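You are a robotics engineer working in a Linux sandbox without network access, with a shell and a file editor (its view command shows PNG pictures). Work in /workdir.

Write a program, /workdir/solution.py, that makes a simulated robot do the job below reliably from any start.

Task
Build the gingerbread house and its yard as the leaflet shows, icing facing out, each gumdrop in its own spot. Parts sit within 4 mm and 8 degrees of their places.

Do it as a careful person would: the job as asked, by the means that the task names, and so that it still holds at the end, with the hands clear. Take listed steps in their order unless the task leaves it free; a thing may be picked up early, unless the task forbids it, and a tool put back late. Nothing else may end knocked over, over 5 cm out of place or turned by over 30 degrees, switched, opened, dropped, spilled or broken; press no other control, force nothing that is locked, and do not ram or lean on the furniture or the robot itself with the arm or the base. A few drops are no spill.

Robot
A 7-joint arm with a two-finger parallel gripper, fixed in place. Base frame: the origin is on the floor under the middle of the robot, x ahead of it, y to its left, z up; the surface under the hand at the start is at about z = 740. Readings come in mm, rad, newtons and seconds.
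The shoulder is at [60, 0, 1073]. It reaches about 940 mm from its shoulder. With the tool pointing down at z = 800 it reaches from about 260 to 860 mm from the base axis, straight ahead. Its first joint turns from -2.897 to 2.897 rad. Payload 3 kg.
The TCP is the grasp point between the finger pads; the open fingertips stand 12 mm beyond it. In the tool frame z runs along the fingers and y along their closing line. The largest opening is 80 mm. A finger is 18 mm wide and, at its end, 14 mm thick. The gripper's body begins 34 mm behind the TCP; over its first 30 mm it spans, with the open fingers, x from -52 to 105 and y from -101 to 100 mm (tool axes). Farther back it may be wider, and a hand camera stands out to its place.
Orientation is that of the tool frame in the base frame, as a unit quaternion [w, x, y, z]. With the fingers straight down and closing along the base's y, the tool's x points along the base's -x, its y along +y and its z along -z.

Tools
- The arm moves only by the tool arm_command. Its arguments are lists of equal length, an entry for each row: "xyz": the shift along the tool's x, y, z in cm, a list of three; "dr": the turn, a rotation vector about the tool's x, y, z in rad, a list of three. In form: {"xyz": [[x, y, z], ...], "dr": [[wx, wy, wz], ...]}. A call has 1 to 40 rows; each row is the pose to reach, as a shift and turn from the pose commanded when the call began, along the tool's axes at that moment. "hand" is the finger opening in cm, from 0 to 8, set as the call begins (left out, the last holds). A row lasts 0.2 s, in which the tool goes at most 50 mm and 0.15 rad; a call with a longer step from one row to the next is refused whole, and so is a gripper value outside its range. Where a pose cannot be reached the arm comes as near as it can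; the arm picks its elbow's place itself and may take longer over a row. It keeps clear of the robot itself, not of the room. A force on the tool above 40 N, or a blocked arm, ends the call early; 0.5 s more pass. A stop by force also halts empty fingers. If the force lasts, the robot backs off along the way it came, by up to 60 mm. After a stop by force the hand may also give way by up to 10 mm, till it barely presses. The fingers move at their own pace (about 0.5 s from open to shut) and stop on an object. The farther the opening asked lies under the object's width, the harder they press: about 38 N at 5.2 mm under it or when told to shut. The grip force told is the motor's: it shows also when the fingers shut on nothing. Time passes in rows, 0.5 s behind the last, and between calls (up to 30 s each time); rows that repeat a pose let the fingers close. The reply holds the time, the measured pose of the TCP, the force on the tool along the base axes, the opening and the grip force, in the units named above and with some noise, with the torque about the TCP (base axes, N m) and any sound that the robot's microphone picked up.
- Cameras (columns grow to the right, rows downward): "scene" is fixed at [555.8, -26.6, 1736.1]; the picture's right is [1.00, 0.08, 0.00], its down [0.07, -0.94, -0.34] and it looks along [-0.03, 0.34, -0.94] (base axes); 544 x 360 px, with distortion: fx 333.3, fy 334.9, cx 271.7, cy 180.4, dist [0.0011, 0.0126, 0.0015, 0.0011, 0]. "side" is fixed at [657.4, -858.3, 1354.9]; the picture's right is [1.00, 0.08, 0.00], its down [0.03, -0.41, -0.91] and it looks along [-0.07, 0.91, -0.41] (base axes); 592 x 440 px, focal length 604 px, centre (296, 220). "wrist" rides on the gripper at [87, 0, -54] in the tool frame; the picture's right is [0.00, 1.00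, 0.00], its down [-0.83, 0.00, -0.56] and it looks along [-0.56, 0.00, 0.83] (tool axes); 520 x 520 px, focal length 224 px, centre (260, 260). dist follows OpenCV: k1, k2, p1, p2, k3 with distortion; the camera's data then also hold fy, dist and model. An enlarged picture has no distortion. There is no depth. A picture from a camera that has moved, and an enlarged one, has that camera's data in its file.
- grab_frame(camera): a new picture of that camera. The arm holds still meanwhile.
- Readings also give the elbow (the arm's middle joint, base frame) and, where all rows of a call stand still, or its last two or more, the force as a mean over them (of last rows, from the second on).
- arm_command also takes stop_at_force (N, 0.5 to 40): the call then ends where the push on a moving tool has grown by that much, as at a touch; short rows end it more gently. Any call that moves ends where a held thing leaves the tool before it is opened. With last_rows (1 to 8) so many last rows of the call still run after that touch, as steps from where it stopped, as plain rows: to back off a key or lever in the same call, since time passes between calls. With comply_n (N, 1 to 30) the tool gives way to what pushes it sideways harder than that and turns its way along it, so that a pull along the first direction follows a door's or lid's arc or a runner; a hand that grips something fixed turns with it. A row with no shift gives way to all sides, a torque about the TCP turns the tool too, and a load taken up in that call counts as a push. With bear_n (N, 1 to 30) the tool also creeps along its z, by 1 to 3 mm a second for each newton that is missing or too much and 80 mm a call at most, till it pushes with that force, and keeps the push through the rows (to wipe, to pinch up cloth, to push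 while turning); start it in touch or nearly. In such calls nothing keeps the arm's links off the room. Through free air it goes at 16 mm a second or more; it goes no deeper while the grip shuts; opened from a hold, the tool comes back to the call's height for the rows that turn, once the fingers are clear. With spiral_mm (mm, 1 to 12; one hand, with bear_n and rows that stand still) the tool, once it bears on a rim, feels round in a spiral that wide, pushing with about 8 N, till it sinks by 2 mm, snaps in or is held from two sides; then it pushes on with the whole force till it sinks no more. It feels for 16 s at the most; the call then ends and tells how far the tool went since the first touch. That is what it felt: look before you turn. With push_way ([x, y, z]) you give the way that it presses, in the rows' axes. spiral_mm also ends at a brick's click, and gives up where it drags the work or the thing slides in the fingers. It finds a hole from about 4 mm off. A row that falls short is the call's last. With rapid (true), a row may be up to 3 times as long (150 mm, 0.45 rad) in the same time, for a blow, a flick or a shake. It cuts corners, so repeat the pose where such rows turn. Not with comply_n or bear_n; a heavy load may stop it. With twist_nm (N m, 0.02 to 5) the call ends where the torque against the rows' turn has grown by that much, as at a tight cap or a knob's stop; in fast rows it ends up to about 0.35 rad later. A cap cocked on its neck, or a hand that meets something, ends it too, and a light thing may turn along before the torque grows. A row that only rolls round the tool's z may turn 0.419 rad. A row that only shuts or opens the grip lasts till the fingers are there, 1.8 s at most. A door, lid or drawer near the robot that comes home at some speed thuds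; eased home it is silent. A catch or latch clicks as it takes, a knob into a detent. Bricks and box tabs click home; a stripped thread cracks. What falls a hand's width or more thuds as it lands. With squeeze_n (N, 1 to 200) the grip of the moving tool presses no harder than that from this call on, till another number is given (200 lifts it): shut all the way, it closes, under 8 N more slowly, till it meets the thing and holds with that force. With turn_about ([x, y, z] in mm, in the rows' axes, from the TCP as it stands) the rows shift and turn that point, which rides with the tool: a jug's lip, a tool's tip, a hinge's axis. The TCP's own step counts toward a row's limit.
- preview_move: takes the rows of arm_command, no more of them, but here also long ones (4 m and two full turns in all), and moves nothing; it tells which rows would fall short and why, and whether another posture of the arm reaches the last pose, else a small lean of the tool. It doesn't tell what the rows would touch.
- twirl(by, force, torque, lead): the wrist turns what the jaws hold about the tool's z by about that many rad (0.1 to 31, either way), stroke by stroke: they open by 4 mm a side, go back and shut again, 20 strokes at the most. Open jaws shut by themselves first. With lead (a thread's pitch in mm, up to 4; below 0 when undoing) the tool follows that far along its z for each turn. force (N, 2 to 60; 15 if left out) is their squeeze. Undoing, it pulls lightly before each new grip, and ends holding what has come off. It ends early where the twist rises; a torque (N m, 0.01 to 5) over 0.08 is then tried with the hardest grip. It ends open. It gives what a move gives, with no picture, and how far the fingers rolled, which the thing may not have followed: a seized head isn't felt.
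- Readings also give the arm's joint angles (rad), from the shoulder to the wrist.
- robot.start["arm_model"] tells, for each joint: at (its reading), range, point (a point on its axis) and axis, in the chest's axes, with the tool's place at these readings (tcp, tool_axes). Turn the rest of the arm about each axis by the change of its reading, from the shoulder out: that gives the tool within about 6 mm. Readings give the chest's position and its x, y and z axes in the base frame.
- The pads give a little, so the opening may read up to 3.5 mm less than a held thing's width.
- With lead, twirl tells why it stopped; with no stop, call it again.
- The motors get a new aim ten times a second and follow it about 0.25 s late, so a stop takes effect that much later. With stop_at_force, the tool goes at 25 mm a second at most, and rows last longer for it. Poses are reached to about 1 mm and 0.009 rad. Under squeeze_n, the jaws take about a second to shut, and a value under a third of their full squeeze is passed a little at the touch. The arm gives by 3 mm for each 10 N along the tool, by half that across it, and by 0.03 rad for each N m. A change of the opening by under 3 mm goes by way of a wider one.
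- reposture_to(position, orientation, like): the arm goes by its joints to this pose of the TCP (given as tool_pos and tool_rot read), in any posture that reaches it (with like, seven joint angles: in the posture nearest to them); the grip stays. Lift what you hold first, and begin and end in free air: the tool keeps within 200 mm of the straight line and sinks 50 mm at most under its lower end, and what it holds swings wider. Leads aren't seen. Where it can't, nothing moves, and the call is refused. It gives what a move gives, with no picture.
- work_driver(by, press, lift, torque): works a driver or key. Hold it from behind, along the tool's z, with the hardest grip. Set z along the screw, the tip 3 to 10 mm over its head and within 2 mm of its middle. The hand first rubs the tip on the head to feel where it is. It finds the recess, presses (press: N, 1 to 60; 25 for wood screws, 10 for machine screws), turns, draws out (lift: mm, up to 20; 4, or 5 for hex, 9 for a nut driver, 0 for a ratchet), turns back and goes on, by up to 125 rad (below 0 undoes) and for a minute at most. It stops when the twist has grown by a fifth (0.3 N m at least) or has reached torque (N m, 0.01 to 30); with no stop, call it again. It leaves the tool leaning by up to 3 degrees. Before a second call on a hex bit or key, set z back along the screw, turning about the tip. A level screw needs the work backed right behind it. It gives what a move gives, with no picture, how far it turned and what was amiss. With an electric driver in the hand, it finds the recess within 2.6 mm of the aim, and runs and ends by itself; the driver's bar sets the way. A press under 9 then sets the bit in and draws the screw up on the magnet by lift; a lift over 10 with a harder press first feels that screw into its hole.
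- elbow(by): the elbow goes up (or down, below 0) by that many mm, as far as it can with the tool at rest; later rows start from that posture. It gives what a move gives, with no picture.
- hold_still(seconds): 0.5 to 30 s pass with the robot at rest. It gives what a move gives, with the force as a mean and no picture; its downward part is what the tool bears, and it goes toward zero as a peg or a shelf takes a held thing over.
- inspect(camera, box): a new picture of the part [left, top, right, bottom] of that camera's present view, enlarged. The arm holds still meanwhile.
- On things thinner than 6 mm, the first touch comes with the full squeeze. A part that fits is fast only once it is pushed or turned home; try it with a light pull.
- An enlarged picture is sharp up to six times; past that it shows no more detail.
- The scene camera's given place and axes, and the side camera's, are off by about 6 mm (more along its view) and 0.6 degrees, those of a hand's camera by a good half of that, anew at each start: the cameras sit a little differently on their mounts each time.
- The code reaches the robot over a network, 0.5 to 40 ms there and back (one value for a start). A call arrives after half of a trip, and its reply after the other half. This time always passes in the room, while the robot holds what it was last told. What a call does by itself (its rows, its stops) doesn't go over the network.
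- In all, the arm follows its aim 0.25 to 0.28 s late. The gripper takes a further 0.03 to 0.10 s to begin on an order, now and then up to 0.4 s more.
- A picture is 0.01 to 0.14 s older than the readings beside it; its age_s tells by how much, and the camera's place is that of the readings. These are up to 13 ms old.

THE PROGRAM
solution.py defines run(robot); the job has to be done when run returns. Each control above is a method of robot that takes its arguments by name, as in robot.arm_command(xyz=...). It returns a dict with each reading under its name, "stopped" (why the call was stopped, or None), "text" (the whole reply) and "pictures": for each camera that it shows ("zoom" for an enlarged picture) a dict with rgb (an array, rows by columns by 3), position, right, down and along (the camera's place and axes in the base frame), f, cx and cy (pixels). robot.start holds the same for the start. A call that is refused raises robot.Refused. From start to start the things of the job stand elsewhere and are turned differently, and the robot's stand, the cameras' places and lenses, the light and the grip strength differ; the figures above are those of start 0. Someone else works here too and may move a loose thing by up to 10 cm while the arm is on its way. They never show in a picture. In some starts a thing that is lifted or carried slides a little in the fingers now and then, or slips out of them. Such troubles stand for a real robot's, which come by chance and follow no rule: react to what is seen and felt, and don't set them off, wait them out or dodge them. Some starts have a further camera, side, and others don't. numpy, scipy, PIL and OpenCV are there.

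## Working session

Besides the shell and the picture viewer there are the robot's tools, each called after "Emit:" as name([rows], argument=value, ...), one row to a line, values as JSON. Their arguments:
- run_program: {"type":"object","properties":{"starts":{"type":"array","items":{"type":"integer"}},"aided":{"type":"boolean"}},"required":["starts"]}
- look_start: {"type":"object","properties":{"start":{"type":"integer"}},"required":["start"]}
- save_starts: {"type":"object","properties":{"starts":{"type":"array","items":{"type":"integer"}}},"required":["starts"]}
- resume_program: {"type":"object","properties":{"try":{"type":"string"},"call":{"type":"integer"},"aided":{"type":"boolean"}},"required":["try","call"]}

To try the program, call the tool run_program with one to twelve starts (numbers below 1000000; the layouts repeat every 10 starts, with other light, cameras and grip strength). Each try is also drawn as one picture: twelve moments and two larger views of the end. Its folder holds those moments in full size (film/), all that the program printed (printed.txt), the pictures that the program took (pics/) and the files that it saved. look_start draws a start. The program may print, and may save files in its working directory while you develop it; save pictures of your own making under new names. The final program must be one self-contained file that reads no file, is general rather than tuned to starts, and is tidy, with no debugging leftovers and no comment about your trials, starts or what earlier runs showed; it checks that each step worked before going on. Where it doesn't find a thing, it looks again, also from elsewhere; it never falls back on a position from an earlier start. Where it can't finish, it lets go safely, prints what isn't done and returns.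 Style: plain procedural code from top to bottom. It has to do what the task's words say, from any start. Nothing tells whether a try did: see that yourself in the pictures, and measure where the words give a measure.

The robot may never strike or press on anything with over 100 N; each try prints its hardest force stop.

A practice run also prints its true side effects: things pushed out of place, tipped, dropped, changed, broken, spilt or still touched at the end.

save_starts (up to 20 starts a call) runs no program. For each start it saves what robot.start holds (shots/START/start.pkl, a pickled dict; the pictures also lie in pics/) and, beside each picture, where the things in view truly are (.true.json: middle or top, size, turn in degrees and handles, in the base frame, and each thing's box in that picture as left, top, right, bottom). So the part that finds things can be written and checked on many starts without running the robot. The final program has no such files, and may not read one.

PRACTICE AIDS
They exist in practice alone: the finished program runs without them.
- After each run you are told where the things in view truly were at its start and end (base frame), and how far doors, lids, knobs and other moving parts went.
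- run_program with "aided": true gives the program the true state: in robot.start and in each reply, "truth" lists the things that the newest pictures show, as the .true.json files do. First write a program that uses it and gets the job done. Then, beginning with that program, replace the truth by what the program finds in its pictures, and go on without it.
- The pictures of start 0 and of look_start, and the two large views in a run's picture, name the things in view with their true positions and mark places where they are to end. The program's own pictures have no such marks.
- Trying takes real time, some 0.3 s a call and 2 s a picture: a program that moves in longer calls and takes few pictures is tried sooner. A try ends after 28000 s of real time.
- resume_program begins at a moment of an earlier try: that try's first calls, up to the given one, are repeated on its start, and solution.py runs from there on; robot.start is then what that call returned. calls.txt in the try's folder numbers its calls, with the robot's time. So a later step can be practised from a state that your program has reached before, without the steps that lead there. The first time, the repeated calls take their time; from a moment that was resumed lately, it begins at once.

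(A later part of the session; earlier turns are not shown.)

```bash
cd /workdir && ls && ls dev src && cat src/1_kit.py src/2_see.py
```

```text
dev
lg.py
mk.sh
mont.py
pics
runs
shots
show.py
slides.py
solution.py
src
start0
v
dev:
an1.py
ba.py
base0.py
debug.py
ih.py
off.py
rect.py
truth.py
x1.py

src:
1_kit.py
2_see.py
3_move.py
4_find.py
5_build.py
"""Build the gingerbread house and its yard.

The kit is described by the outlines of its parts.  Things are found by colour, then measured by fitting
their outlines to the edges in the hand camera's pictures.  Lengths are in mm, poses are 4 x 4 matrices.
"""
import itertools
from types import SimpleNamespace

import cv2
import numpy as np
from numpy.linalg import inv, norm
from scipy import ndimage
from scipy.optimize import least_squares
from scipy.spatial.transform import Rotation


# ---------------------------------------------------------------- poses

def frame(x=0, y=0, z=0, yaw=0, pitch=0, roll=0):
    """A pose from a place and from turns in degrees."""
    pose = np.eye(4)
    pose[:3, :3] = Rotation.from_euler("ZYX", [yaw, pitch, roll], degrees=True).as_matrix()
    pose[:3, 3] = x, y, z
    return pose


def as_pose(step):
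    """A pose from six numbers: a shift and a rotation vector."""
    pose = np.eye(4)
    pose[:3, :3] = Rotation.from_rotvec(step[3:]).as_matrix()
    pose[:3, 3] = step[:3]
    return pose


def as_step(pose):
    return np.r_[pose[:3, 3], Rotation.from_matrix(pose[:3, :3]).as_rotvec()]


def moved(pose, points):
    return np.asarray(points, float) @ pose[:3, :3].T + pose[:3, 3]


def raised(pose, height):
    return frame(z=height) @ pose


def upright(pose):
    return frame(*pose[:3, 3], yaw=np.degrees(np.arctan2(pose[1, 0], pose[0, 0])))


def unit(vectors):
    return vectors / (norm(vectors, axis=-1, keepdims=True) + 1e-12)


def apart(first, second):
    """The distance and the angle in degrees between two poses."""
    step = as_step(inv(first) @ second)
    return norm(step[:3]), np.degrees(norm(step[3:]))


# ---------------------------------------------------------------- shapes

CELL = 0.5      # grid of a shape's distance map
BORDER = 15     # how far that map reaches beyond the outline
BEVEL = 0.6     # radius of the parts' edges


def mirrored(half):
    return list(half) + [(-x, z) for x, z in reversed(half) if x > 0]


def arc(x, y, radius, start, end, count):
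    angles = np.radians(np.linspace(start, end, count))
    return [(round(x + radius * np.cos(a), 6), y + radius * np.sin(a)) for a in angles]


def rectangle(x, y, width, height):
    return [(x + a * width / 2, y + b * height / 2) for a, b in ((1, -1), (1, 1), (-1, 1), (-1, -1))]


def circle(x, y, diameter):
    return arc(x, y, diameter / 2, 0, 342, 20)


def rounded(width, height, radius):
    corners = rectangle(0, 0, width - 2 * radius, height - 2 * radius)
    return [p for k, (x, y) in enumerate(corners) for p in arc(x, y, radius, 90 * k - 90, 90 * k, 4)]


def spaced(start, end, spacing):
    count = max(1, int(round(norm(end - start) / spacing)))
    return start + (end - start) * ((np.arange(count) + 0.5) / count)[:, None]


def sides(outline):
    """Start, end, direction and outward normal of each side of an anticlockwise outline in x and z."""
    corners = np.insert(np.array(outline, float), 1, 0, axis=1)
    ends = np.roll(corners, -1, axis=0)
    ways = unit(ends - corners)
    return list(zip(corners, ends, ways, np.cross([0, 1, 0], ways)))


def solid(outline, thickness, turned, at):
    corners = np.array(outline, float)
    low, high = corners.min(0), corners.max(0)
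    inside = np.zeros(((high - low + 2 * BORDER) / CELL + 1).astype(int)[::-1], np.uint8)
    cv2.fillPoly(inside, [np.round((corners - low + BORDER) / CELL).astype(np.int32)], 1)
    field = ndimage.distance_transform_edt(1 - inside) - ndimage.distance_transform_edt(inside) + inside
    return SimpleNamespace(field=field.T * CELL, turned=turned, at=at, edges=None,
                           low=np.insert(low, 1, -thickness / 2), high=np.insert(high, 1, thickness / 2))


def slab(outline, thickness=6.75, at=np.eye(4), spacing=2.5, holes=()):
    """An outline in x and z with a thickness along y.  An edge sample is a point, a direction and two normals."""
    shape = solid(outline, thickness, False, at)
    back = np.array([0, 1.0, 0])
    rims, edges = sides(outline), []
    for k, (start, end, way, out) in enumerate(rims):
        for face in (back, -back):
            edges += [(p + face * thickness / 2, way, out, face) for p in spaced(start, end, spacing)]
        before = rims[k - 1][3]
        if before @ way < -0.4:
            across = back * (thickness / 2 - 1)
            edges += [(p, back, out, before) for p in spaced(start - across, start + across, spacing / 3)]
    for hole in holes:
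        for start, end, way, _ in sides(hole):
            edges += [(p - back * thickness / 2, way, -back, -back) for p in spaced(start, end, 3)]
    shape.edges = np.array(edges) @ at[:3, :3].T
    shape.edges[:, 0] += at[:3, 3]
    shape.points = shape.edges[:, 0]
    return shape


def lathed(profile):
    """A convex profile of radii and heights, turned about z."""
    shape = solid(mirrored(profile), 2 * max(r for r, _ in profile), True, np.eye(4))
    shape.points = np.array([(x, y, z) for r, z in profile for x, y in arc(0, 0, r, 0, 350, 36)])
    return shape


def plate(width, depth, radius, holes=()):
    """A board that lies on the table, with its origin in the middle of its top."""
    return slab(rounded(width, depth, radius), PLATE, frame(z=-PLATE / 2, roll=-90), 5, holes)


def tabbed(half_tab, half_outline):
    return slab(mirrored([(half_tab - 1.2, -TAB), (half_tab, 1.2 - TAB), (half_tab, 0)] + half_outline))


def distance(shape, points):
    """The signed distance from a shape to points given in the axes of its outline."""
    x, y, z = np.moveaxis(points, -1, 0)
    flat = np.stack([np.hypot(x, y) if shape.turned else x, z], -1)
    cells = (flat - shape.low[::2] + BORDER) / CELL
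    kept = np.clip(cells, 0, np.array(shape.field.shape) - 1)
    index = np.round(kept).astype(int)
    beside = shape.field[index[..., 0], index[..., 1]] + norm(cells - kept, axis=-1) * CELL
    if shape.turned:
        return beside
    before = abs(y) - shape.high[1]
    return np.where((beside > 0) & (before > 0), np.hypot(beside, before), np.maximum(beside, before))


def gap(these, those):
    """The least distance between two lists of shapes with their poses, up to BORDER."""
    least = BORDER
    for first, second in ((these, those), (those, these)):
        points = np.vstack([moved(pose, shape.points) for shape, pose in first])
        for shape, pose in second:
            local = moved(inv(pose @ shape.at), points)
            near = ((local > shape.low - BORDER) & (local < shape.high + BORDER)).all(1)
            least = distance(shape, local[near]).min(initial=least)
    return least


def hidden(points, eye, solids):
    """Which points lie behind one of the solids as seen from the eye."""
    covered = np.zeros(len(points), bool)
    for shape, pose in solids:
        inward = inv(pose @ shape.at)
        start = moved(inward, points)
        ray = moved(inward, eye) - start + 1e-9
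        crossings = np.sort([(shape.low - start) / ray, (shape.high - start) / ray], axis=0)
        enter, leave = crossings[0].max(1).clip(0), crossings[1].min(1).clip(max=1)
        hit = (enter < leave) & ~covered
        if hit.any():
            along = np.linspace(enter[hit], leave[hit], 30)[..., None]
            covered[hit] = distance(shape, start[hit] + along * ray[hit]).min(0) < -0.6
    return covered


# ---------------------------------------------------------------- the kit and the leaflet's plan
# A part stands upright along its z with its icing toward -y.  Its origin is at the shoulder over its tab,
# or at its foot if it has no tab.

PLATE = 16
TAB = 9.6
RIDGE = 104
ROOF = 80.5
HOUSE = frame(-30, 35)
SPOTS = {"purple": 75, "green": 34, "yellow": -7, "red": -48}

HOLES = ([rectangle(-30, y, 60.4, 7.4) for y in (80, -10)] + [rectangle(x, 35, 7.4, 52.4) for x in (-74.5, 14.5)]
         + [rectangle(x, -86, 40.4, 7.4) for x in (-85, 25)] + [circle(x, -47, 10.5) for x in (-61, 1)]
         + [rectangle(-30, -20.5, 20.4, 7.4), rectangle(88, 0, 36.4, 7.4)]
         + [circle(-118, y, 21) for y in SPOTS.values()])

BRANCHES = [(29.7, 0), (16.3, 35.9), (23.8, 35.9), (9.7, 63.5)]

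SHAPES = {
    "board": plate(270.8, 200.6, 9, HOLES),
    "house rack": plate(150.2, 270.6, 5),
    "yard rack": plate(176.6, 170.6, 5),
    "leaflet": slab(rectangle(0, 150, 420, 297), 6, frame(roll=-30) @ frame(y=3), 8),
    "gable": tabbed(30, [(47.7, 0), (47.7, 34.5), (55.8, 34.5), (68.3, 46.8), (63.8, 51.3), (58.1, 45.6), (0, 103.7)]),
    "wall": tabbed(26, [(40.8, 0), (40.8, 53.6)]),
    "door": tabbed(10, [(14.7, 0)] + arc(0, 27.8, 14.7, 0, 90, 9)),
    "fence": tabbed(20, [(29.8, 0), (29.8, 21.6), (22.5, 30), (15, 21), (7.5, 30), (0, 21)]),
    "forked tree": tabbed(18, BRANCHES + [(5.2, 63.5), (4.1, 62), (4.1, 35.4)]),
    "pointed tree": slab(mirrored([(4.1, 36.3), (4.1, 1.5), (5.2, 0)] + BRANCHES + [(14.8, 63.5), (0, 87.7)])),
    "roof": slab(rectangle(0, ROOF / 2, 117.5, ROOF)),
    "chimney": slab(mirrored([(0, 13.5), (13.2, 0), (15.8, 0), (15.8, 40.6)]), 21.7),
    "stick": lathed([(3.8, -10)] + [(5, z) for z in np.linspace(-8.8, 48.8, 12)] + [(3.8, 50)]),
    "gumdrop": lathed([(9, 0), (10, 1), (9.7, 5), (9.3, 9), (8.6, 13), (7.4, 16.3), (5.5, 19), (2.8, 20.6), (0.3, 21)]),
}


def roof_place(yaw):
    return HOUSE @ frame(z=RIDGE, yaw=yaw, roll=-45) @ frame(0, -3.5, -ROOF - 1)


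# name: kind, the rack that holds it, its place in that rack, its place on the board
PARTS = {
    "back gable": ("gable", "house rack", frame(0, 115), HOUSE @ frame(0, 45, yaw=180)),
    "front gable": ("gable", "house rack", frame(0, 69), HOUSE @ frame(0, -45)),
    "left wall": ("wall", "house rack", frame(0, -115), HOUSE @ frame(-44.5, yaw=-90)),
    "right wall": ("wall", "house rack", frame(0, -69), HOUSE @ frame(44.5, yaw=90)),
    "door": ("door", "yard rack", frame(-50, 0), HOUSE @ frame(0, -55.5)),
    **{f"{colour} gumdrop": ("gumdrop", None, None, frame(-118, y, -5)) for colour, y in SPOTS.items()},
    "left roof": ("roof", "house rack", frame(0, 23, -10), roof_place(-90)),
    "right roof": ("roof", "house rack", frame(0, -23, -10), roof_place(90)),
    "chimney": ("chimney", None, None, HOUSE @ frame(z=101)),
    "forked tree": ("forked tree", "yard rack", frame(-45, 60), frame(88, 0)),
    "pointed tree": ("pointed tree", "yard rack", frame(45, 60, -10), frame(88, 0, yaw=-90)),
    "left stick": ("stick", "yard rack", frame(5, 0), frame(-61, -47)),
    "right stick": ("stick", "yard rack", frame(55, 0), frame(1, -47)),
    "left fence": ("fence", "yard rack", frame(-45, -60), frame(-85, -86)),
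    "right fence": ("fence", "yard rack", frame(45, -60), frame(25, -86)),
}

# The hand, in the tool's axes.
FINGER = slab([(0, 12), (0, -6), (9, -6), (18, -22), (12, -23), (12, -34), (27, -34), (27, -23), (14.3, -5),
               (14.3, 12)], 20, frame(yaw=90))
PALM = slab(mirrored([(32, -100), (21, -42), (18, -34)]), 202, spacing=5)
FITTINGS = [slab(rectangle(-41, -67, 22, 35), 32),
            slab([(84, -79), (105, -66), (90, -48), (70, -62), (74, -69), (25, -87), (25, -96)], 24),
            lathed([(55, z) for z in range(-270, -99, 17)])]


# ---------------------------------------------------------------- where things are believed to be

def shape_of(name):
    return SHAPES[PARTS[name][0] if name in PARTS else name]


def pose_of(cell, name):
    """cell.things holds, for each known thing, what carries it and its pose on that."""
    if name == "hand":
        return cell.tool
    carrier, pose = cell.things[name]
    return pose if carrier is None else pose_of(cell, carrier) @ pose


def carried_by(cell, carrier):
    return [name for name, (holder, _) in cell.things.items() if holder == carrier]


def solids_but(cell, names):
    return [(shape_of(name), pose_of(cell, name)) for name in cell.things if name not in names]


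def fingers(tool, opening):
    return [(FINGER, tool @ frame(yaw=yaw) @ frame(y=opening / 2)) for yaw in (0, 180)]


def whole_hand(tool, opening):
    return fingers(tool, opening) + [(shape, tool) for shape in [PALM] + FITTINGS]


# ---------------------------------------------------------------- pictures

def camera_pose(picture):
    axes = Rotation.from_matrix(np.c_[picture["right"], picture["down"], picture["along"]])
    return as_pose(np.r_[picture["position"], axes.as_rotvec()])


def make_view(picture, pose, hand=()):
    smooth = cv2.GaussianBlur(np.asarray(picture["rgb"], np.float32), (0, 0), 0.8)
    slopes = [cv2.Sobel(smooth, -1, dx, 1 - dx, scale=1 / 8) for dx in (1, 0)]
    return SimpleNamespace(rgb=smooth, slopes=slopes, pose=pose, hand=list(hand), focal=picture["f"],
                           centre=np.array([picture["cx"], picture["cy"]]) - 0.5)


def project(view, points):
    local = moved(inv(view.pose), points)
    return local[..., :2] / np.maximum(local[..., 2:], 1e-3) * view.focal + view.centre


def sample(image, pixels, outside=0):
    pixels = np.clip(pixels, -9, 9999).astype(np.float32)
    return cv2.remap(image, pixels, None, cv2.INTER_LINEAR, borderValue=outside)


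def look(cell, points=None):
    """A picture from the hand camera, enlarged round the given points."""
    pose, lens = cell.tool @ cell.mount, cell.robot.start["pictures"]["wrist"]
    size = min(np.shape(lens["rgb"])[:2])
    middle, half = np.full(2, size / 2), size / 2
    if points is not None:
        wide = SimpleNamespace(pose=pose, focal=lens["f"], centre=np.array([lens["cx"], lens["cy"]]))
        pixels = project(wide, points).clip(0, size)
        half = np.clip(np.ptp(pixels, axis=0).max() / 2 + 25, size / 8, half)
        middle = np.clip((pixels.min(0) + pixels.max(0)) / 2, half, size - half)
    reply = cell.robot.inspect(camera="wrist", box=np.r_[middle - half, middle + half].clip(0, size).tolist())
    hand = fingers(cell.tool @ frame(1, 0, 1), cell.reply["width"] - 1) + [(PALM, cell.tool @ frame(2, 0, 2))]
    return make_view(reply["pictures"]["zoom"], pose, hand)


def overview(cell):
    """An undistorted picture from the fixed camera over the table."""
    rows, columns = np.shape(cell.robot.start["pictures"]["scene"]["rgb"])[:2]
    picture = cell.robot.inspect(camera="scene", box=[0, 0, columns, rows])["pictures"]["zoom"]
    return make_view(picture, camera_pose(picture))


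# ---------------------------------------------------------------- finding things by colour
# A colour is log(red / green) and log(blue / green), less the table's: a stretch from pale to deep, and a spread.

COLOURS = {
    "table": ((0.02, 0.02), (0.13, -0.18), 0.09),
    "snow": ((0.16, 0.17), (0.22, 0.11), 0.06),
    "cream": ((0.19, 0.09), (0.28, -0.02), 0.06),
    "wood": ((0.31, -0.08), (0.5, -0.38), 0.08),
    "brown": ((0.6, -0.2), (1.1, -0.6), 0.16),
    "fir": ((-0.15, -0.4), (-0.45, -0.65), 0.14),
    "red": ((0.85, 0.05), (1.9, 0.1), 0.22),
    "green": ((-0.5, -0.4), (-1.3, -1.1), 0.2),
    "yellow": ((0.34, -0.8), (0.5, -2.4), 0.22),
    "purple": ((0.45, 0.55), (0.95, 1.25), 0.2),
}


def grid(xs, ys, z):
    return np.array([(x, y, z) for x in xs for y in ys], float)


def ring(width, depth, z, spacing=40):
    corners = np.array([(x, y, z) for x, y in rectangle(0, 0, width, depth)])
    return np.vstack([spaced(a, b, spacing) for a, b in zip(corners, np.roll(corners, 1, axis=0))])


def on_leaflet(xs, ups):
    return moved(frame(roll=60), grid(xs, ups, 0))


# name: least score, search grid, turns to try, and points of the thing with their colour and their weight
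PATTERNS = {
    "board": (0.7, 6, range(0, 180, 5), [
        ("snow", ring(254, 184, 0), 0.4), ("table", ring(300, 230, -8), 0.4),
        ("snow", grid((-50, 0, 50), (-30, 30), 0), 0.2)]),
    "house rack": (0.58, 6, range(0, 180, 5), [
        ("wood", ring(136, 256, 0), 0.35), ("table", ring(174, 294, -8), 0.35),
        ("brown", grid((-30, 30), range(-115, 116, 46), 35), 0.3)]),
    "yard rack": (0.65, 6, range(0, 360, 6), [
        ("wood", ring(162, 156, 0), 0.45), ("table", ring(200, 194, -8), 0.4),
        ("fir", grid((-55, -35, 35, 55), (60,), 25), 0.15)]),
    "leaflet": (0.7, 8, range(0, 360, 4), [
        ("snow", on_leaflet(range(-200, 201, 50), (8,)), 0.35),
        ("snow", on_leaflet((-202, -100, 0, 100, 202), (95, 180)), 0.15),
        ("table", grid(range(-200, 201, 80), (-16,), 0), 0.35), ("table", on_leaflet((-226, 226), (8,)), 0.15)]),
    "chimney": (0.65, 3, range(0, 180, 15), [
        ("cream", grid((-11, 0, 11), (-6, 6), 41), 0.7), ("cream", ring(46, 36, 41, 14), -0.7),
        ("table", ring(90, 90, 20, 30), 0.3)]),
    **{f"{colour} gumdrop": (0.65, 3, (0,), [
        (colour, grid((-4, 0, 4), (-4, 0, 4), 10), 0.7), (colour, ring(36, 36, 10, 12), -0.7),
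        ("table", ring(44, 44, 10, 14), 0.3)]) for colour in SPOTS},
}


def likeness(view, colour):
    """How well each pixel matches a colour, from 0 to 1.  The table is the greenest large area in view."""
    logs = np.log(view.rgb + 4)
    tint = logs[..., ::2] - logs[..., 1:2]
    lit = cv2.blur(tint, (5, 5))[view.rgb[..., 1] >= np.percentile(view.rgb[..., 1], 25)]
    greenness = -lit @ [0.62, 0.38]
    pale, deep, spread = COLOURS[colour]
    tint = tint - np.median(lit[greenness >= np.percentile(greenness, 80)], axis=0) - pale
    stretch = np.subtract(deep, pale)
    off = tint - np.clip(tint @ stretch / (stretch @ stretch), 0, 1)[..., None] * stretch
    return (1 / (1 + (norm(off, axis=-1) / spread) ** 4)).astype(np.float32)


def covered_by(view, solids):
    mask = np.zeros(view.rgb.shape[:2], np.uint8)
    for shape, pose in solids:
        points = moved(pose, shape.points)
        points = points[moved(inv(view.pose), points)[:, 2] > 5]
        if len(points):
            cv2.fillConvexPoly(mask, cv2.convexHull(project(view, points).astype(np.int32)), 1)
    return mask > 0


def guesses(view, name, middle, reach, others):
    """The poses round a point at which a thing's colours match a view best, each with its score."""
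    _, step, turns, pattern = PATTERNS[name]
    known = covered_by(view, others + view.hand)
    size = 2 * reach // step + 1
    pad = int(max(norm(points[:, :2], axis=1).max() for _, points, _ in pattern) / step) + 2
    ticks = (np.arange(size + 2 * pad) - pad) * step - reach
    floor = np.stack(np.meshgrid(ticks, ticks, [0], indexing="ij"), -1)[:, :, 0] + middle
    layers = []
    for colour, points, weight in pattern:
        match = np.where(known, np.float32(0.2), likeness(view, colour))
        for height in np.unique(points[:, 2]):
            layer = sample(match, project(view, floor + [0, 0, height]), 0.2) * (weight / len(points))
            layers.append((layer, points[points[:, 2] == height]))
    best, best_turn = np.zeros((size, size), np.float32), np.zeros((size, size))
    for turn in turns:
        score = np.zeros_like(best)
        for layer, points in layers:
            for i, j, _ in np.round(moved(frame(yaw=turn), points) / step).astype(int) + pad:
                score += layer[i:i + size, j:j + size]
        best_turn[score > best] = turn
        best = np.maximum(best, score)
    floor = floor[pad:-pad, pad:-pad]
    for _ in range(2):
        peak = np.unravel_index(best.argmax(), best.shape)
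        yield best[peak], frame(*floor[peak], yaw=best_turn[peak])
        best[norm(floor - floor[peak], axis=-1) < 12 * step] = 0


# ---------------------------------------------------------------- measuring things by their edges

def slab_edges(shape, eye):
    """Points, directions and weights of the edges that face the eye.  Creases count less than silhouettes."""
    point, way, first, second = np.moveaxis(shape.edges, 1, 0)
    sight = unit(eye - point)
    facing = np.stack([(first * sight).sum(1), (second * sight).sum(1)])
    cosine = (first * second).sum(1, keepdims=True)
    crease = (facing.min(0) > 0.03) & (cosine[:, 0] < 0.99)
    grazed = unit(np.cross(way, sight))
    grazed *= np.sign((grazed * (first + second)).sum(1, keepdims=True))
    out = np.where((facing.min(0) > 0.03)[:, None], unit(first + second), grazed)
    point = point + BEVEL * (out - (first + second) / (1 + cosine))
    seen = facing.max(0) > 0.03
    return point[seen], way[seen], np.where(crease, 0.3, 1)[seen]


def lathed_edges(shape, eye):
    """Points, directions and weights along the silhouette of a turned shape."""
    ahead = unit(shape.points.mean(0) - eye)
    rays = shape.points - eye
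    flat = rays @ np.linalg.svd(ahead[None])[2][1:].T / (rays @ ahead)[:, None]
    hull = cv2.convexHull((1000 * flat).astype(np.float32), returnPoints=False).ravel()
    hull = np.r_[hull, hull[0]]
    length = np.r_[0, np.cumsum(norm(np.diff(flat[hull], axis=0), axis=1))]
    stations = np.linspace(0, length[-1], 60, endpoint=False)
    point = np.stack([np.interp(stations, length, axis) for axis in shape.points[hull].T], -1)
    return point, unit(np.roll(point, 1, axis=0) - np.roll(point, -1, axis=0)), np.ones(len(point))


def edge_profiles(view, members, pose, others, span):
    """For each edge sample in sight: how strong an edge the picture has across it, pixel by pixel, how many
    pixels it moves with each of the pose's six freedoms, and its weight.  span is how far the pose may be off."""
    eye, found = view.pose[:3, 3], []
    for shape, at in members:
        point, way, weight = (lathed_edges if shape.turned else slab_edges)(shape, moved(inv(pose @ at), eye))
        found.append((moved(at, point), way @ at[:3, :3].T, weight))
    local, way, weight = (np.concatenate(column) for column in zip(*found))
    pixel = project(view, moved(pose, local))
    seen = ((pixel > 3) & (pixel < np.array(view.rgb.shape[1::-1]) - 4)).all(1)
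    seen[seen] = ~hidden(moved(pose, local[seen]), eye, view.hand + others + [(s, pose @ at) for s, at in members])
    if not seen.any():
        return None
    local, way, weight, pixel = local[seen], way[seen], weight[seen], pixel[seen]
    along = unit(project(view, moved(pose, local + 0.1 * way)) - pixel)
    across = along[:, ::-1] * [-1, 1]
    rates = np.stack([((project(view, moved(pose @ as_pose(step), local)) - pixel) * across).sum(1) / 1e-4
                      for step in 1e-4 * np.eye(6)], -1)
    reach = int(min(norm(rates * span, axis=1).max() * 1.5, 150)) + 6
    line = pixel[:, None] + np.arange(-reach, reach + 1)[:, None] * across[:, None]
    slope = np.stack([sample(image, line) for image in view.slopes], -1)
    strength = (norm(np.einsum("nscd,nd->nsc", slope, across), axis=-1)
                - 0.7 * norm(np.einsum("nscd,nd->nsc", slope, along), axis=-1)).clip(0)
    brightness = sample(view.rgb, line[:, reach - 3:reach + 4]).mean((1, 2))
    return strength / (1.5 + 0.04 * brightness)[:, None], rates, weight


def best_shift(profiles, span):
    """The step within the span, on a grid, that lays the most samples on edges."""
    steps = np.array(list(itertools.product(*[np.linspace(-s, s, 13) if s else [0] for s in span])))
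    score = 0
    for strength, rates, weight in profiles:
        blur = np.median(norm(rates * span, axis=1)) / 12 + 0.5
        offsets = np.arange(-int(3 * blur), int(3 * blur) + 1)
        response = ndimage.grey_dilation(strength / (1 + strength), structure=-0.1 * (offsets[None] / blur) ** 2)
        index = np.round(steps @ rates.T + strength.shape[1] // 2).astype(int).clip(0, strength.shape[1] - 1)
        score = score + response[np.arange(len(weight)), index] @ weight
    return steps[np.argmax(score - 0.3 * norm(steps / (span + 1e-9), axis=1))]


def nearest_edges(strength, window):
    """The offset in pixels and the clearness, from 0 to 1, of the best edge near the middle of each profile."""
    left, middle, right = strength[:, :-2], strength[:, 1:-1], strength[:, 2:]
    offsets = np.arange(middle.shape[1]) - middle.shape[1] // 2
    clear = middle / (1 + middle) * ((middle > left) & (middle >= right))
    chosen = np.arange(len(middle)), np.argmax(clear ** 2 * np.exp(-0.5 * (offsets / window) ** 2), axis=1)
    fraction = 0.5 * (right - left)[chosen] / np.maximum((2 * middle - left - right)[chosen], 1e-6)
    return offsets[chosen[1]] + fraction.clip(-0.5, 0.5), clear[chosen]


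def freedoms(x=0, y=0, z=0, roll=0, pitch=0, yaw=0):
    return np.r_[x, y, z, np.radians([roll, pitch, yaw])]


def fit(views, members, pose, others, span, play=None):
    """Fit a rigid group of shapes to views.  The pose is searched within span, then refined within play.
    Returns the pose and the share of the edges in sight that were found."""
    play = span if play is None else play
    searching, rounds, share = span.any(), 3, 0
    while rounds:
        profiles = [edge_profiles(view, members, pose, others, span * searching) for view in views]
        profiles = [profile for profile in profiles if profile]
        if sum(len(weight) for _, _, weight in profiles) < 12:
            return pose, 0
        rates, weight = (np.concatenate([profile[k] for profile in profiles]) for k in (1, 2))
        if searching:
            pose = pose @ as_pose(best_shift(profiles, span))
            span = span / 3
            searching = np.median(norm(rates * span, axis=1)) > 2
            continue
        offset, clear = np.concatenate([nearest_edges(profile[0], rounds) for profile in profiles], axis=1)
        slopes, step = rates * play, np.zeros(6)
        for scale in (rounds, 1, 0.7, 0.5, 0.5):
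            trust = weight * clear ** 2 / (1 + ((offset - slopes @ step) / scale) ** 2)
            step = np.linalg.solve(slopes.T * trust @ slopes + np.eye(6), slopes.T * trust @ offset)
        pose = pose @ as_pose(step * play)
        near = np.maximum(1.2, 0.4 * norm(rates[:, :3], axis=1))
        share = np.average(np.clip(5 * clear - 1.5, 0, 1) * np.exp(-((offset - slopes @ step) / near) ** 2), weights=weight)
        rounds -= 1
    return pose, share
```

```bash
cd /workdir && cat src/3_move.py src/4_find.py
```

```text
# ---------------------------------------------------------------- moving

ROW_MM = 42
ROW_DEGREES = 7.5
CRUISE = 290    # height of the tool over the table on its way from place to place


def note(cell, reply):
    w, x, y, z = reply["tool_rot"]
    cell.reply = reply
    cell.tool = as_pose(np.r_[reply["tool_pos"], Rotation.from_quat([x, y, z, w]).as_rotvec()])


def as_rows(start, poses):
    steps = np.array([as_step(inv(start) @ pose) for pose in poses])
    for before, turn in zip(steps[:, 3:], steps[1:, 3:]):
        other_way = turn - 2 * np.pi * unit(turn)
        if norm(other_way - before) < norm(turn - before):
            turn[:] = other_way
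    return {"xyz": (steps[:, :3] / 10).tolist(), "dr": steps[:, 3:].tolist()}


def follow(cell, poses, **options):
    """Run through poses, one for each row.  Tells whether the arm got to the end without a stop."""
    poses = [cell.tool] + poses
    for k in range(1, len(poses), 40):
        note(cell, cell.robot.arm_command(**as_rows(poses[k - 1], poses[k:k + 40]), **options))
        if cell.reply["stopped"]:
            return False
    return True


def line(start, goal, pace=ROW_MM):
    length, angle = apart(start, goal)
    count = int(max(length / pace, angle / ROW_DEGREES)) + 1
    return [start @ as_pose(as_step(inv(start) @ goal) * k / count) for k in range(1, count + 1)]


def go(cell, goal, pace=20):
    return follow(cell, line(cell.tool, goal, pace) + [goal])


def feel(cell, goal, force=5, pace=4):
    """Go slowly and stop at a touch."""
    return follow(cell, line(cell.tool, goal, pace) + [goal], stop_at_force=force)


def set_fingers(cell, opening):
    follow(cell, [cell.tool] * 3, hand=opening / 10)


def settle(cell, goal, rider, tolerance):
    """Correct the tool's pose until a frame that rides with it is where the goal has it, above all along its y."""
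    for attempt in range(8):
        miss = moved(goal, rider[:3, 3]) - moved(cell.tool, rider[:3, 3])
        along, across, _ = (miss * [1, 1, 0]) @ (goal @ rider)[:3, :3]
        askew = apart(cell.tool, goal)[1] > 0.55
        if np.hypot(0.6 * along, across) < tolerance + 0.04 * attempt and abs(miss[2]) < 1 and not askew:
            break
        if not feel(cell, goal if askew else frame(*miss * np.where(abs(miss) > 1.5, 1, 0.7)) @ cell.tool):
            return False
    return True


def to_polar(cell, tool, spin_near=None):
    """A tool pose as bearing, radius and height from the shoulder, two leans and a spin, angles in degrees."""
    x, y, z = tool[:3, 3] - cell.shoulder
    bearing = np.degrees(np.arctan2(y, x))
    turn = (frame(yaw=-bearing) @ tool @ frame(pitch=180))[:3, :3]
    aside, outward, spin = Rotation.from_matrix(turn).as_euler("XYZ", degrees=True)
    near = cell.easy_spin if spin_near is None else spin_near
    return np.array([bearing, np.hypot(x, y), z, aside, outward, (spin - near + 180) % 360 - 180 + near])


def from_polar(cell, polar):
    bearing, radius, z, aside, outward, spin = polar
    return (frame(*cell.shoulder, yaw=bearing) @ frame(radius, 0, z, roll=aside) @ frame(pitch=outward)
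            @ frame(yaw=spin, pitch=180))


def aloft(cell, polar):
    return np.array([polar[0], np.clip(polar[1], 340, 720), cell.table + CRUISE - cell.shoulder[2], 0, 0, polar[5]])


def route(cell, goals):
    """The rows of a way that rises, swings round the robot and comes down to each of the goals in turn."""
    stops = [to_polar(cell, cell.tool, -np.degrees(cell.reply["joint angles"][6]))]
    for goal in goals:
        stops += [aloft(cell, stops[-1]), aloft(cell, to_polar(cell, goal)), to_polar(cell, goal)]
    poses = []
    for start, end in zip(stops, stops[1:]):
        swing, outward, rise, *leans, spin = end - start
        length = norm([np.radians(swing) * max(start[1], end[1]), outward, rise])
        count = int(max(length / ROW_MM, (norm(leans) + abs(swing + spin)) / ROW_DEGREES)) + 1
        poses += [from_polar(cell, polar) for polar in np.linspace(start, end, count + 1)[1:]]
    return poses


def reachable(cell, goals):
    poses = route(cell, goals)
    stride = len(poses) // 30 + 1
    kept = [pose for k, pose in enumerate(poses) if k % stride == 0 or any(np.allclose(pose, g) for g in goals)]
    return "would fall short" not in cell.robot.preview_move(**as_rows(cell.tool, kept))


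def travel(cell, goal, **options):
    """Go to a pose in free air, over the top of everything.  Tells whether the tool got there."""
    poses = route(cell, [goal])
    if not follow(cell, poses[:-1] + line(poses[-2], goal, ROW_MM / 3) + [goal], **options):
        return False
    length, angle = apart(cell.tool, goal)
    return length < 15 and angle < 4


def strain(cell, tool):
    """How near a pose takes the arm to the ends of its reach and of its wrist's turn."""
    _, radius, z, aside, outward, spin = to_polar(cell, tool)
    wrist = norm(moved(frame(radius, 0, z, roll=aside) @ frame(pitch=outward), (-88, 0, 207)))
    return (max(0, wrist - 650, 300 - wrist) / 20) ** 2 + (max(0, abs(spin - cell.easy_spin) - 125) / 20) ** 2


# ---------------------------------------------------------------- keeping track of things

ENOUGH = 0.5    # share of a thing's edges that has to be found in a picture


def put(cell, name, carrier, pose):
    cell.things[name] = carrier, pose if carrier is None else inv(pose_of(cell, carrier)) @ pose


def members_of(cell, name):
    return [(shape_of(name), np.eye(4))] + [(shape_of(part), cell.things[part][1]) for part in carried_by(cell, name)]


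def points_of(cell, name):
    return np.vstack([moved(pose_of(cell, name) @ at, shape.points) for shape, at in members_of(cell, name)])


def measure(cell, name, views, span, play=None, guess=None):
    """Fit a thing, with all that it carries, to views."""
    others = solids_but(cell, [name] + carried_by(cell, name))
    return fit(views, members_of(cell, name), pose_of(cell, name) if guess is None else guess, others, span, play)


def track(cell, name, views):
    """Update the place of a thing that stands on the table.  Tells whether it is still about where it was."""
    shape = shape_of(name)
    pose, share = measure(cell, name, views, freedoms(5, 5, yaw=0 if shape.turned else 200 / shape.high[0]))
    if share > ENOUGH:
        put(cell, name, None, pose)
    return share > ENOUGH


def viewpoint(cell, point, spin=0):
    """A pose at cruising height from which the hand camera sees a point past the fingers."""
    polar = to_polar(cell, frame(*point, pitch=180))
    polar[5] = spin
    beside = from_polar(cell, polar) @ frame(x=70)
    return from_polar(cell, aloft(cell, to_polar(cell, beside)))


def wide_views(cell, views):
    """The views given, then new ones, first from here and then from all over the table."""
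    yield from list(views)
    for radius, swing in [(None, None)] + list(itertools.product((560, 340), (-35, 35, 0, -75, 75))):
        if radius:
            travel(cell, from_polar(cell, aloft(cell, [cell.ahead + swing, radius, 0, 0, 0, 0])))
        for take in (overview, look):
            views.append(take(cell))
            yield views[-1]


def confirm(cell, name, guess):
    """Look closely at a guessed place and measure the thing there.  Tells whether it is that thing."""
    put(cell, name, None, guess)
    travel(cell, viewpoint(cell, guess[:3, 3]))
    points = points_of(cell, name)
    view = look(cell, np.vstack([points + shift for shift in ring(50, 50, 0)]))
    others = solids_but(cell, [name] + carried_by(cell, name))
    score, guess = next(guesses(view, name, guess[:3, 3], 12 * PATTERNS[name][1], others))
    shape = shape_of(name)
    span = freedoms(9, 9, yaw=0 if shape.turned else np.clip(400 / shape.high[0], 5, 25))
    play = span + freedoms(z=5, roll=1, pitch=1) * (name == "leaflet" or not cell.calibrated)
    flips = (0, 180) if name in ("board", "house rack", "yard rack") else (0, 60, 120) if name == "chimney" else (0,)
    pose, share = max((measure(cell, name, [view], span, play, guess @ frame(yaw=flip)) for flip in flips),
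                      key=lambda result: result[1])
    put(cell, name, None, pose)
    return score > PATTERNS[name][0] - 0.15 and share > ENOUGH


def seek(cell, name, views):
    """Find a thing anywhere on the table."""
    level = cell.table + (PLATE if name in ("board", "house rack", "yard rack") else 0)
    for view in wide_views(cell, views):
        for score, guess in guesses(view, name, (0, 0, level), 1100, solids_but(cell, [name] + carried_by(cell, name))):
            if score > PATTERNS[name][0] and confirm(cell, name, guess):
                return
    raise RuntimeError(f"the {name} was not found")


def calibrate(cell):
    """Measure the hand camera's mount and the table's height from views of the board from all round."""
    board, tools, views = upright(pose_of(cell, "board")), [], []
    for spin, lean, away in ((-90, 10, 290), (-20, -40, 260), (45, 5, 300), (110, -40, 280), (180, 0, 270)):
        polar = to_polar(cell, board @ frame(pitch=180))
        polar[5] = spin
        tool = from_polar(cell, polar) @ frame(pitch=-lean)
        go(cell, tool @ frame(*-moved(cell.mount, (0, -0.15 * away, away))), ROW_MM)
        follow(cell, [cell.tool] * 2)
        tools.append(cell.tool)
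        views.append(look(cell, points_of(cell, "board")))
    points = SHAPES["board"].points
    for span in (freedoms(12, 12, yaw=2), freedoms()):
        fits = [measure(cell, "board", [view], span, freedoms(5, 5, 5, 1, 1, 1)) for view in views]
        seen = [(view, tool, project(view, moved(pose, points)))
                for view, tool, (pose, share) in zip(views, tools, fits) if share > ENOUGH]
        if len(seen) < 4:
            raise RuntimeError("the board could not be measured")

        def misfit(values):
            put(cell, "board", None, board @ frame(*values[6:]))
            for view, tool in zip(views, tools):
                view.pose = tool @ cell.mount @ frame(*values[:6])
            return np.ravel([project(view, points_of(cell, "board")) - pixels for view, _, pixels in seen])

        best = least_squares(misfit, np.zeros(10), loss="soft_l1", f_scale=0.5).x
        misfit(best)
    cell.mount = cell.mount @ frame(*best[:6])
    cell.table = pose_of(cell, "board")[2, 3] - PLATE
    cell.calibrated = True


def survey(cell):
    views = []
    seek(cell, "board", views)
    calibrate(cell)
    for rack in ("house rack", "yard rack"):
        cell.things.update({name: (rack, at) for name, (_, holder, at, _) in PARTS.items() if holder == rack})
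        seek(cell, rack, views)
    for name in ["leaflet"] + [name for name in PARTS if name not in cell.things]:
        seek(cell, name, views)
```

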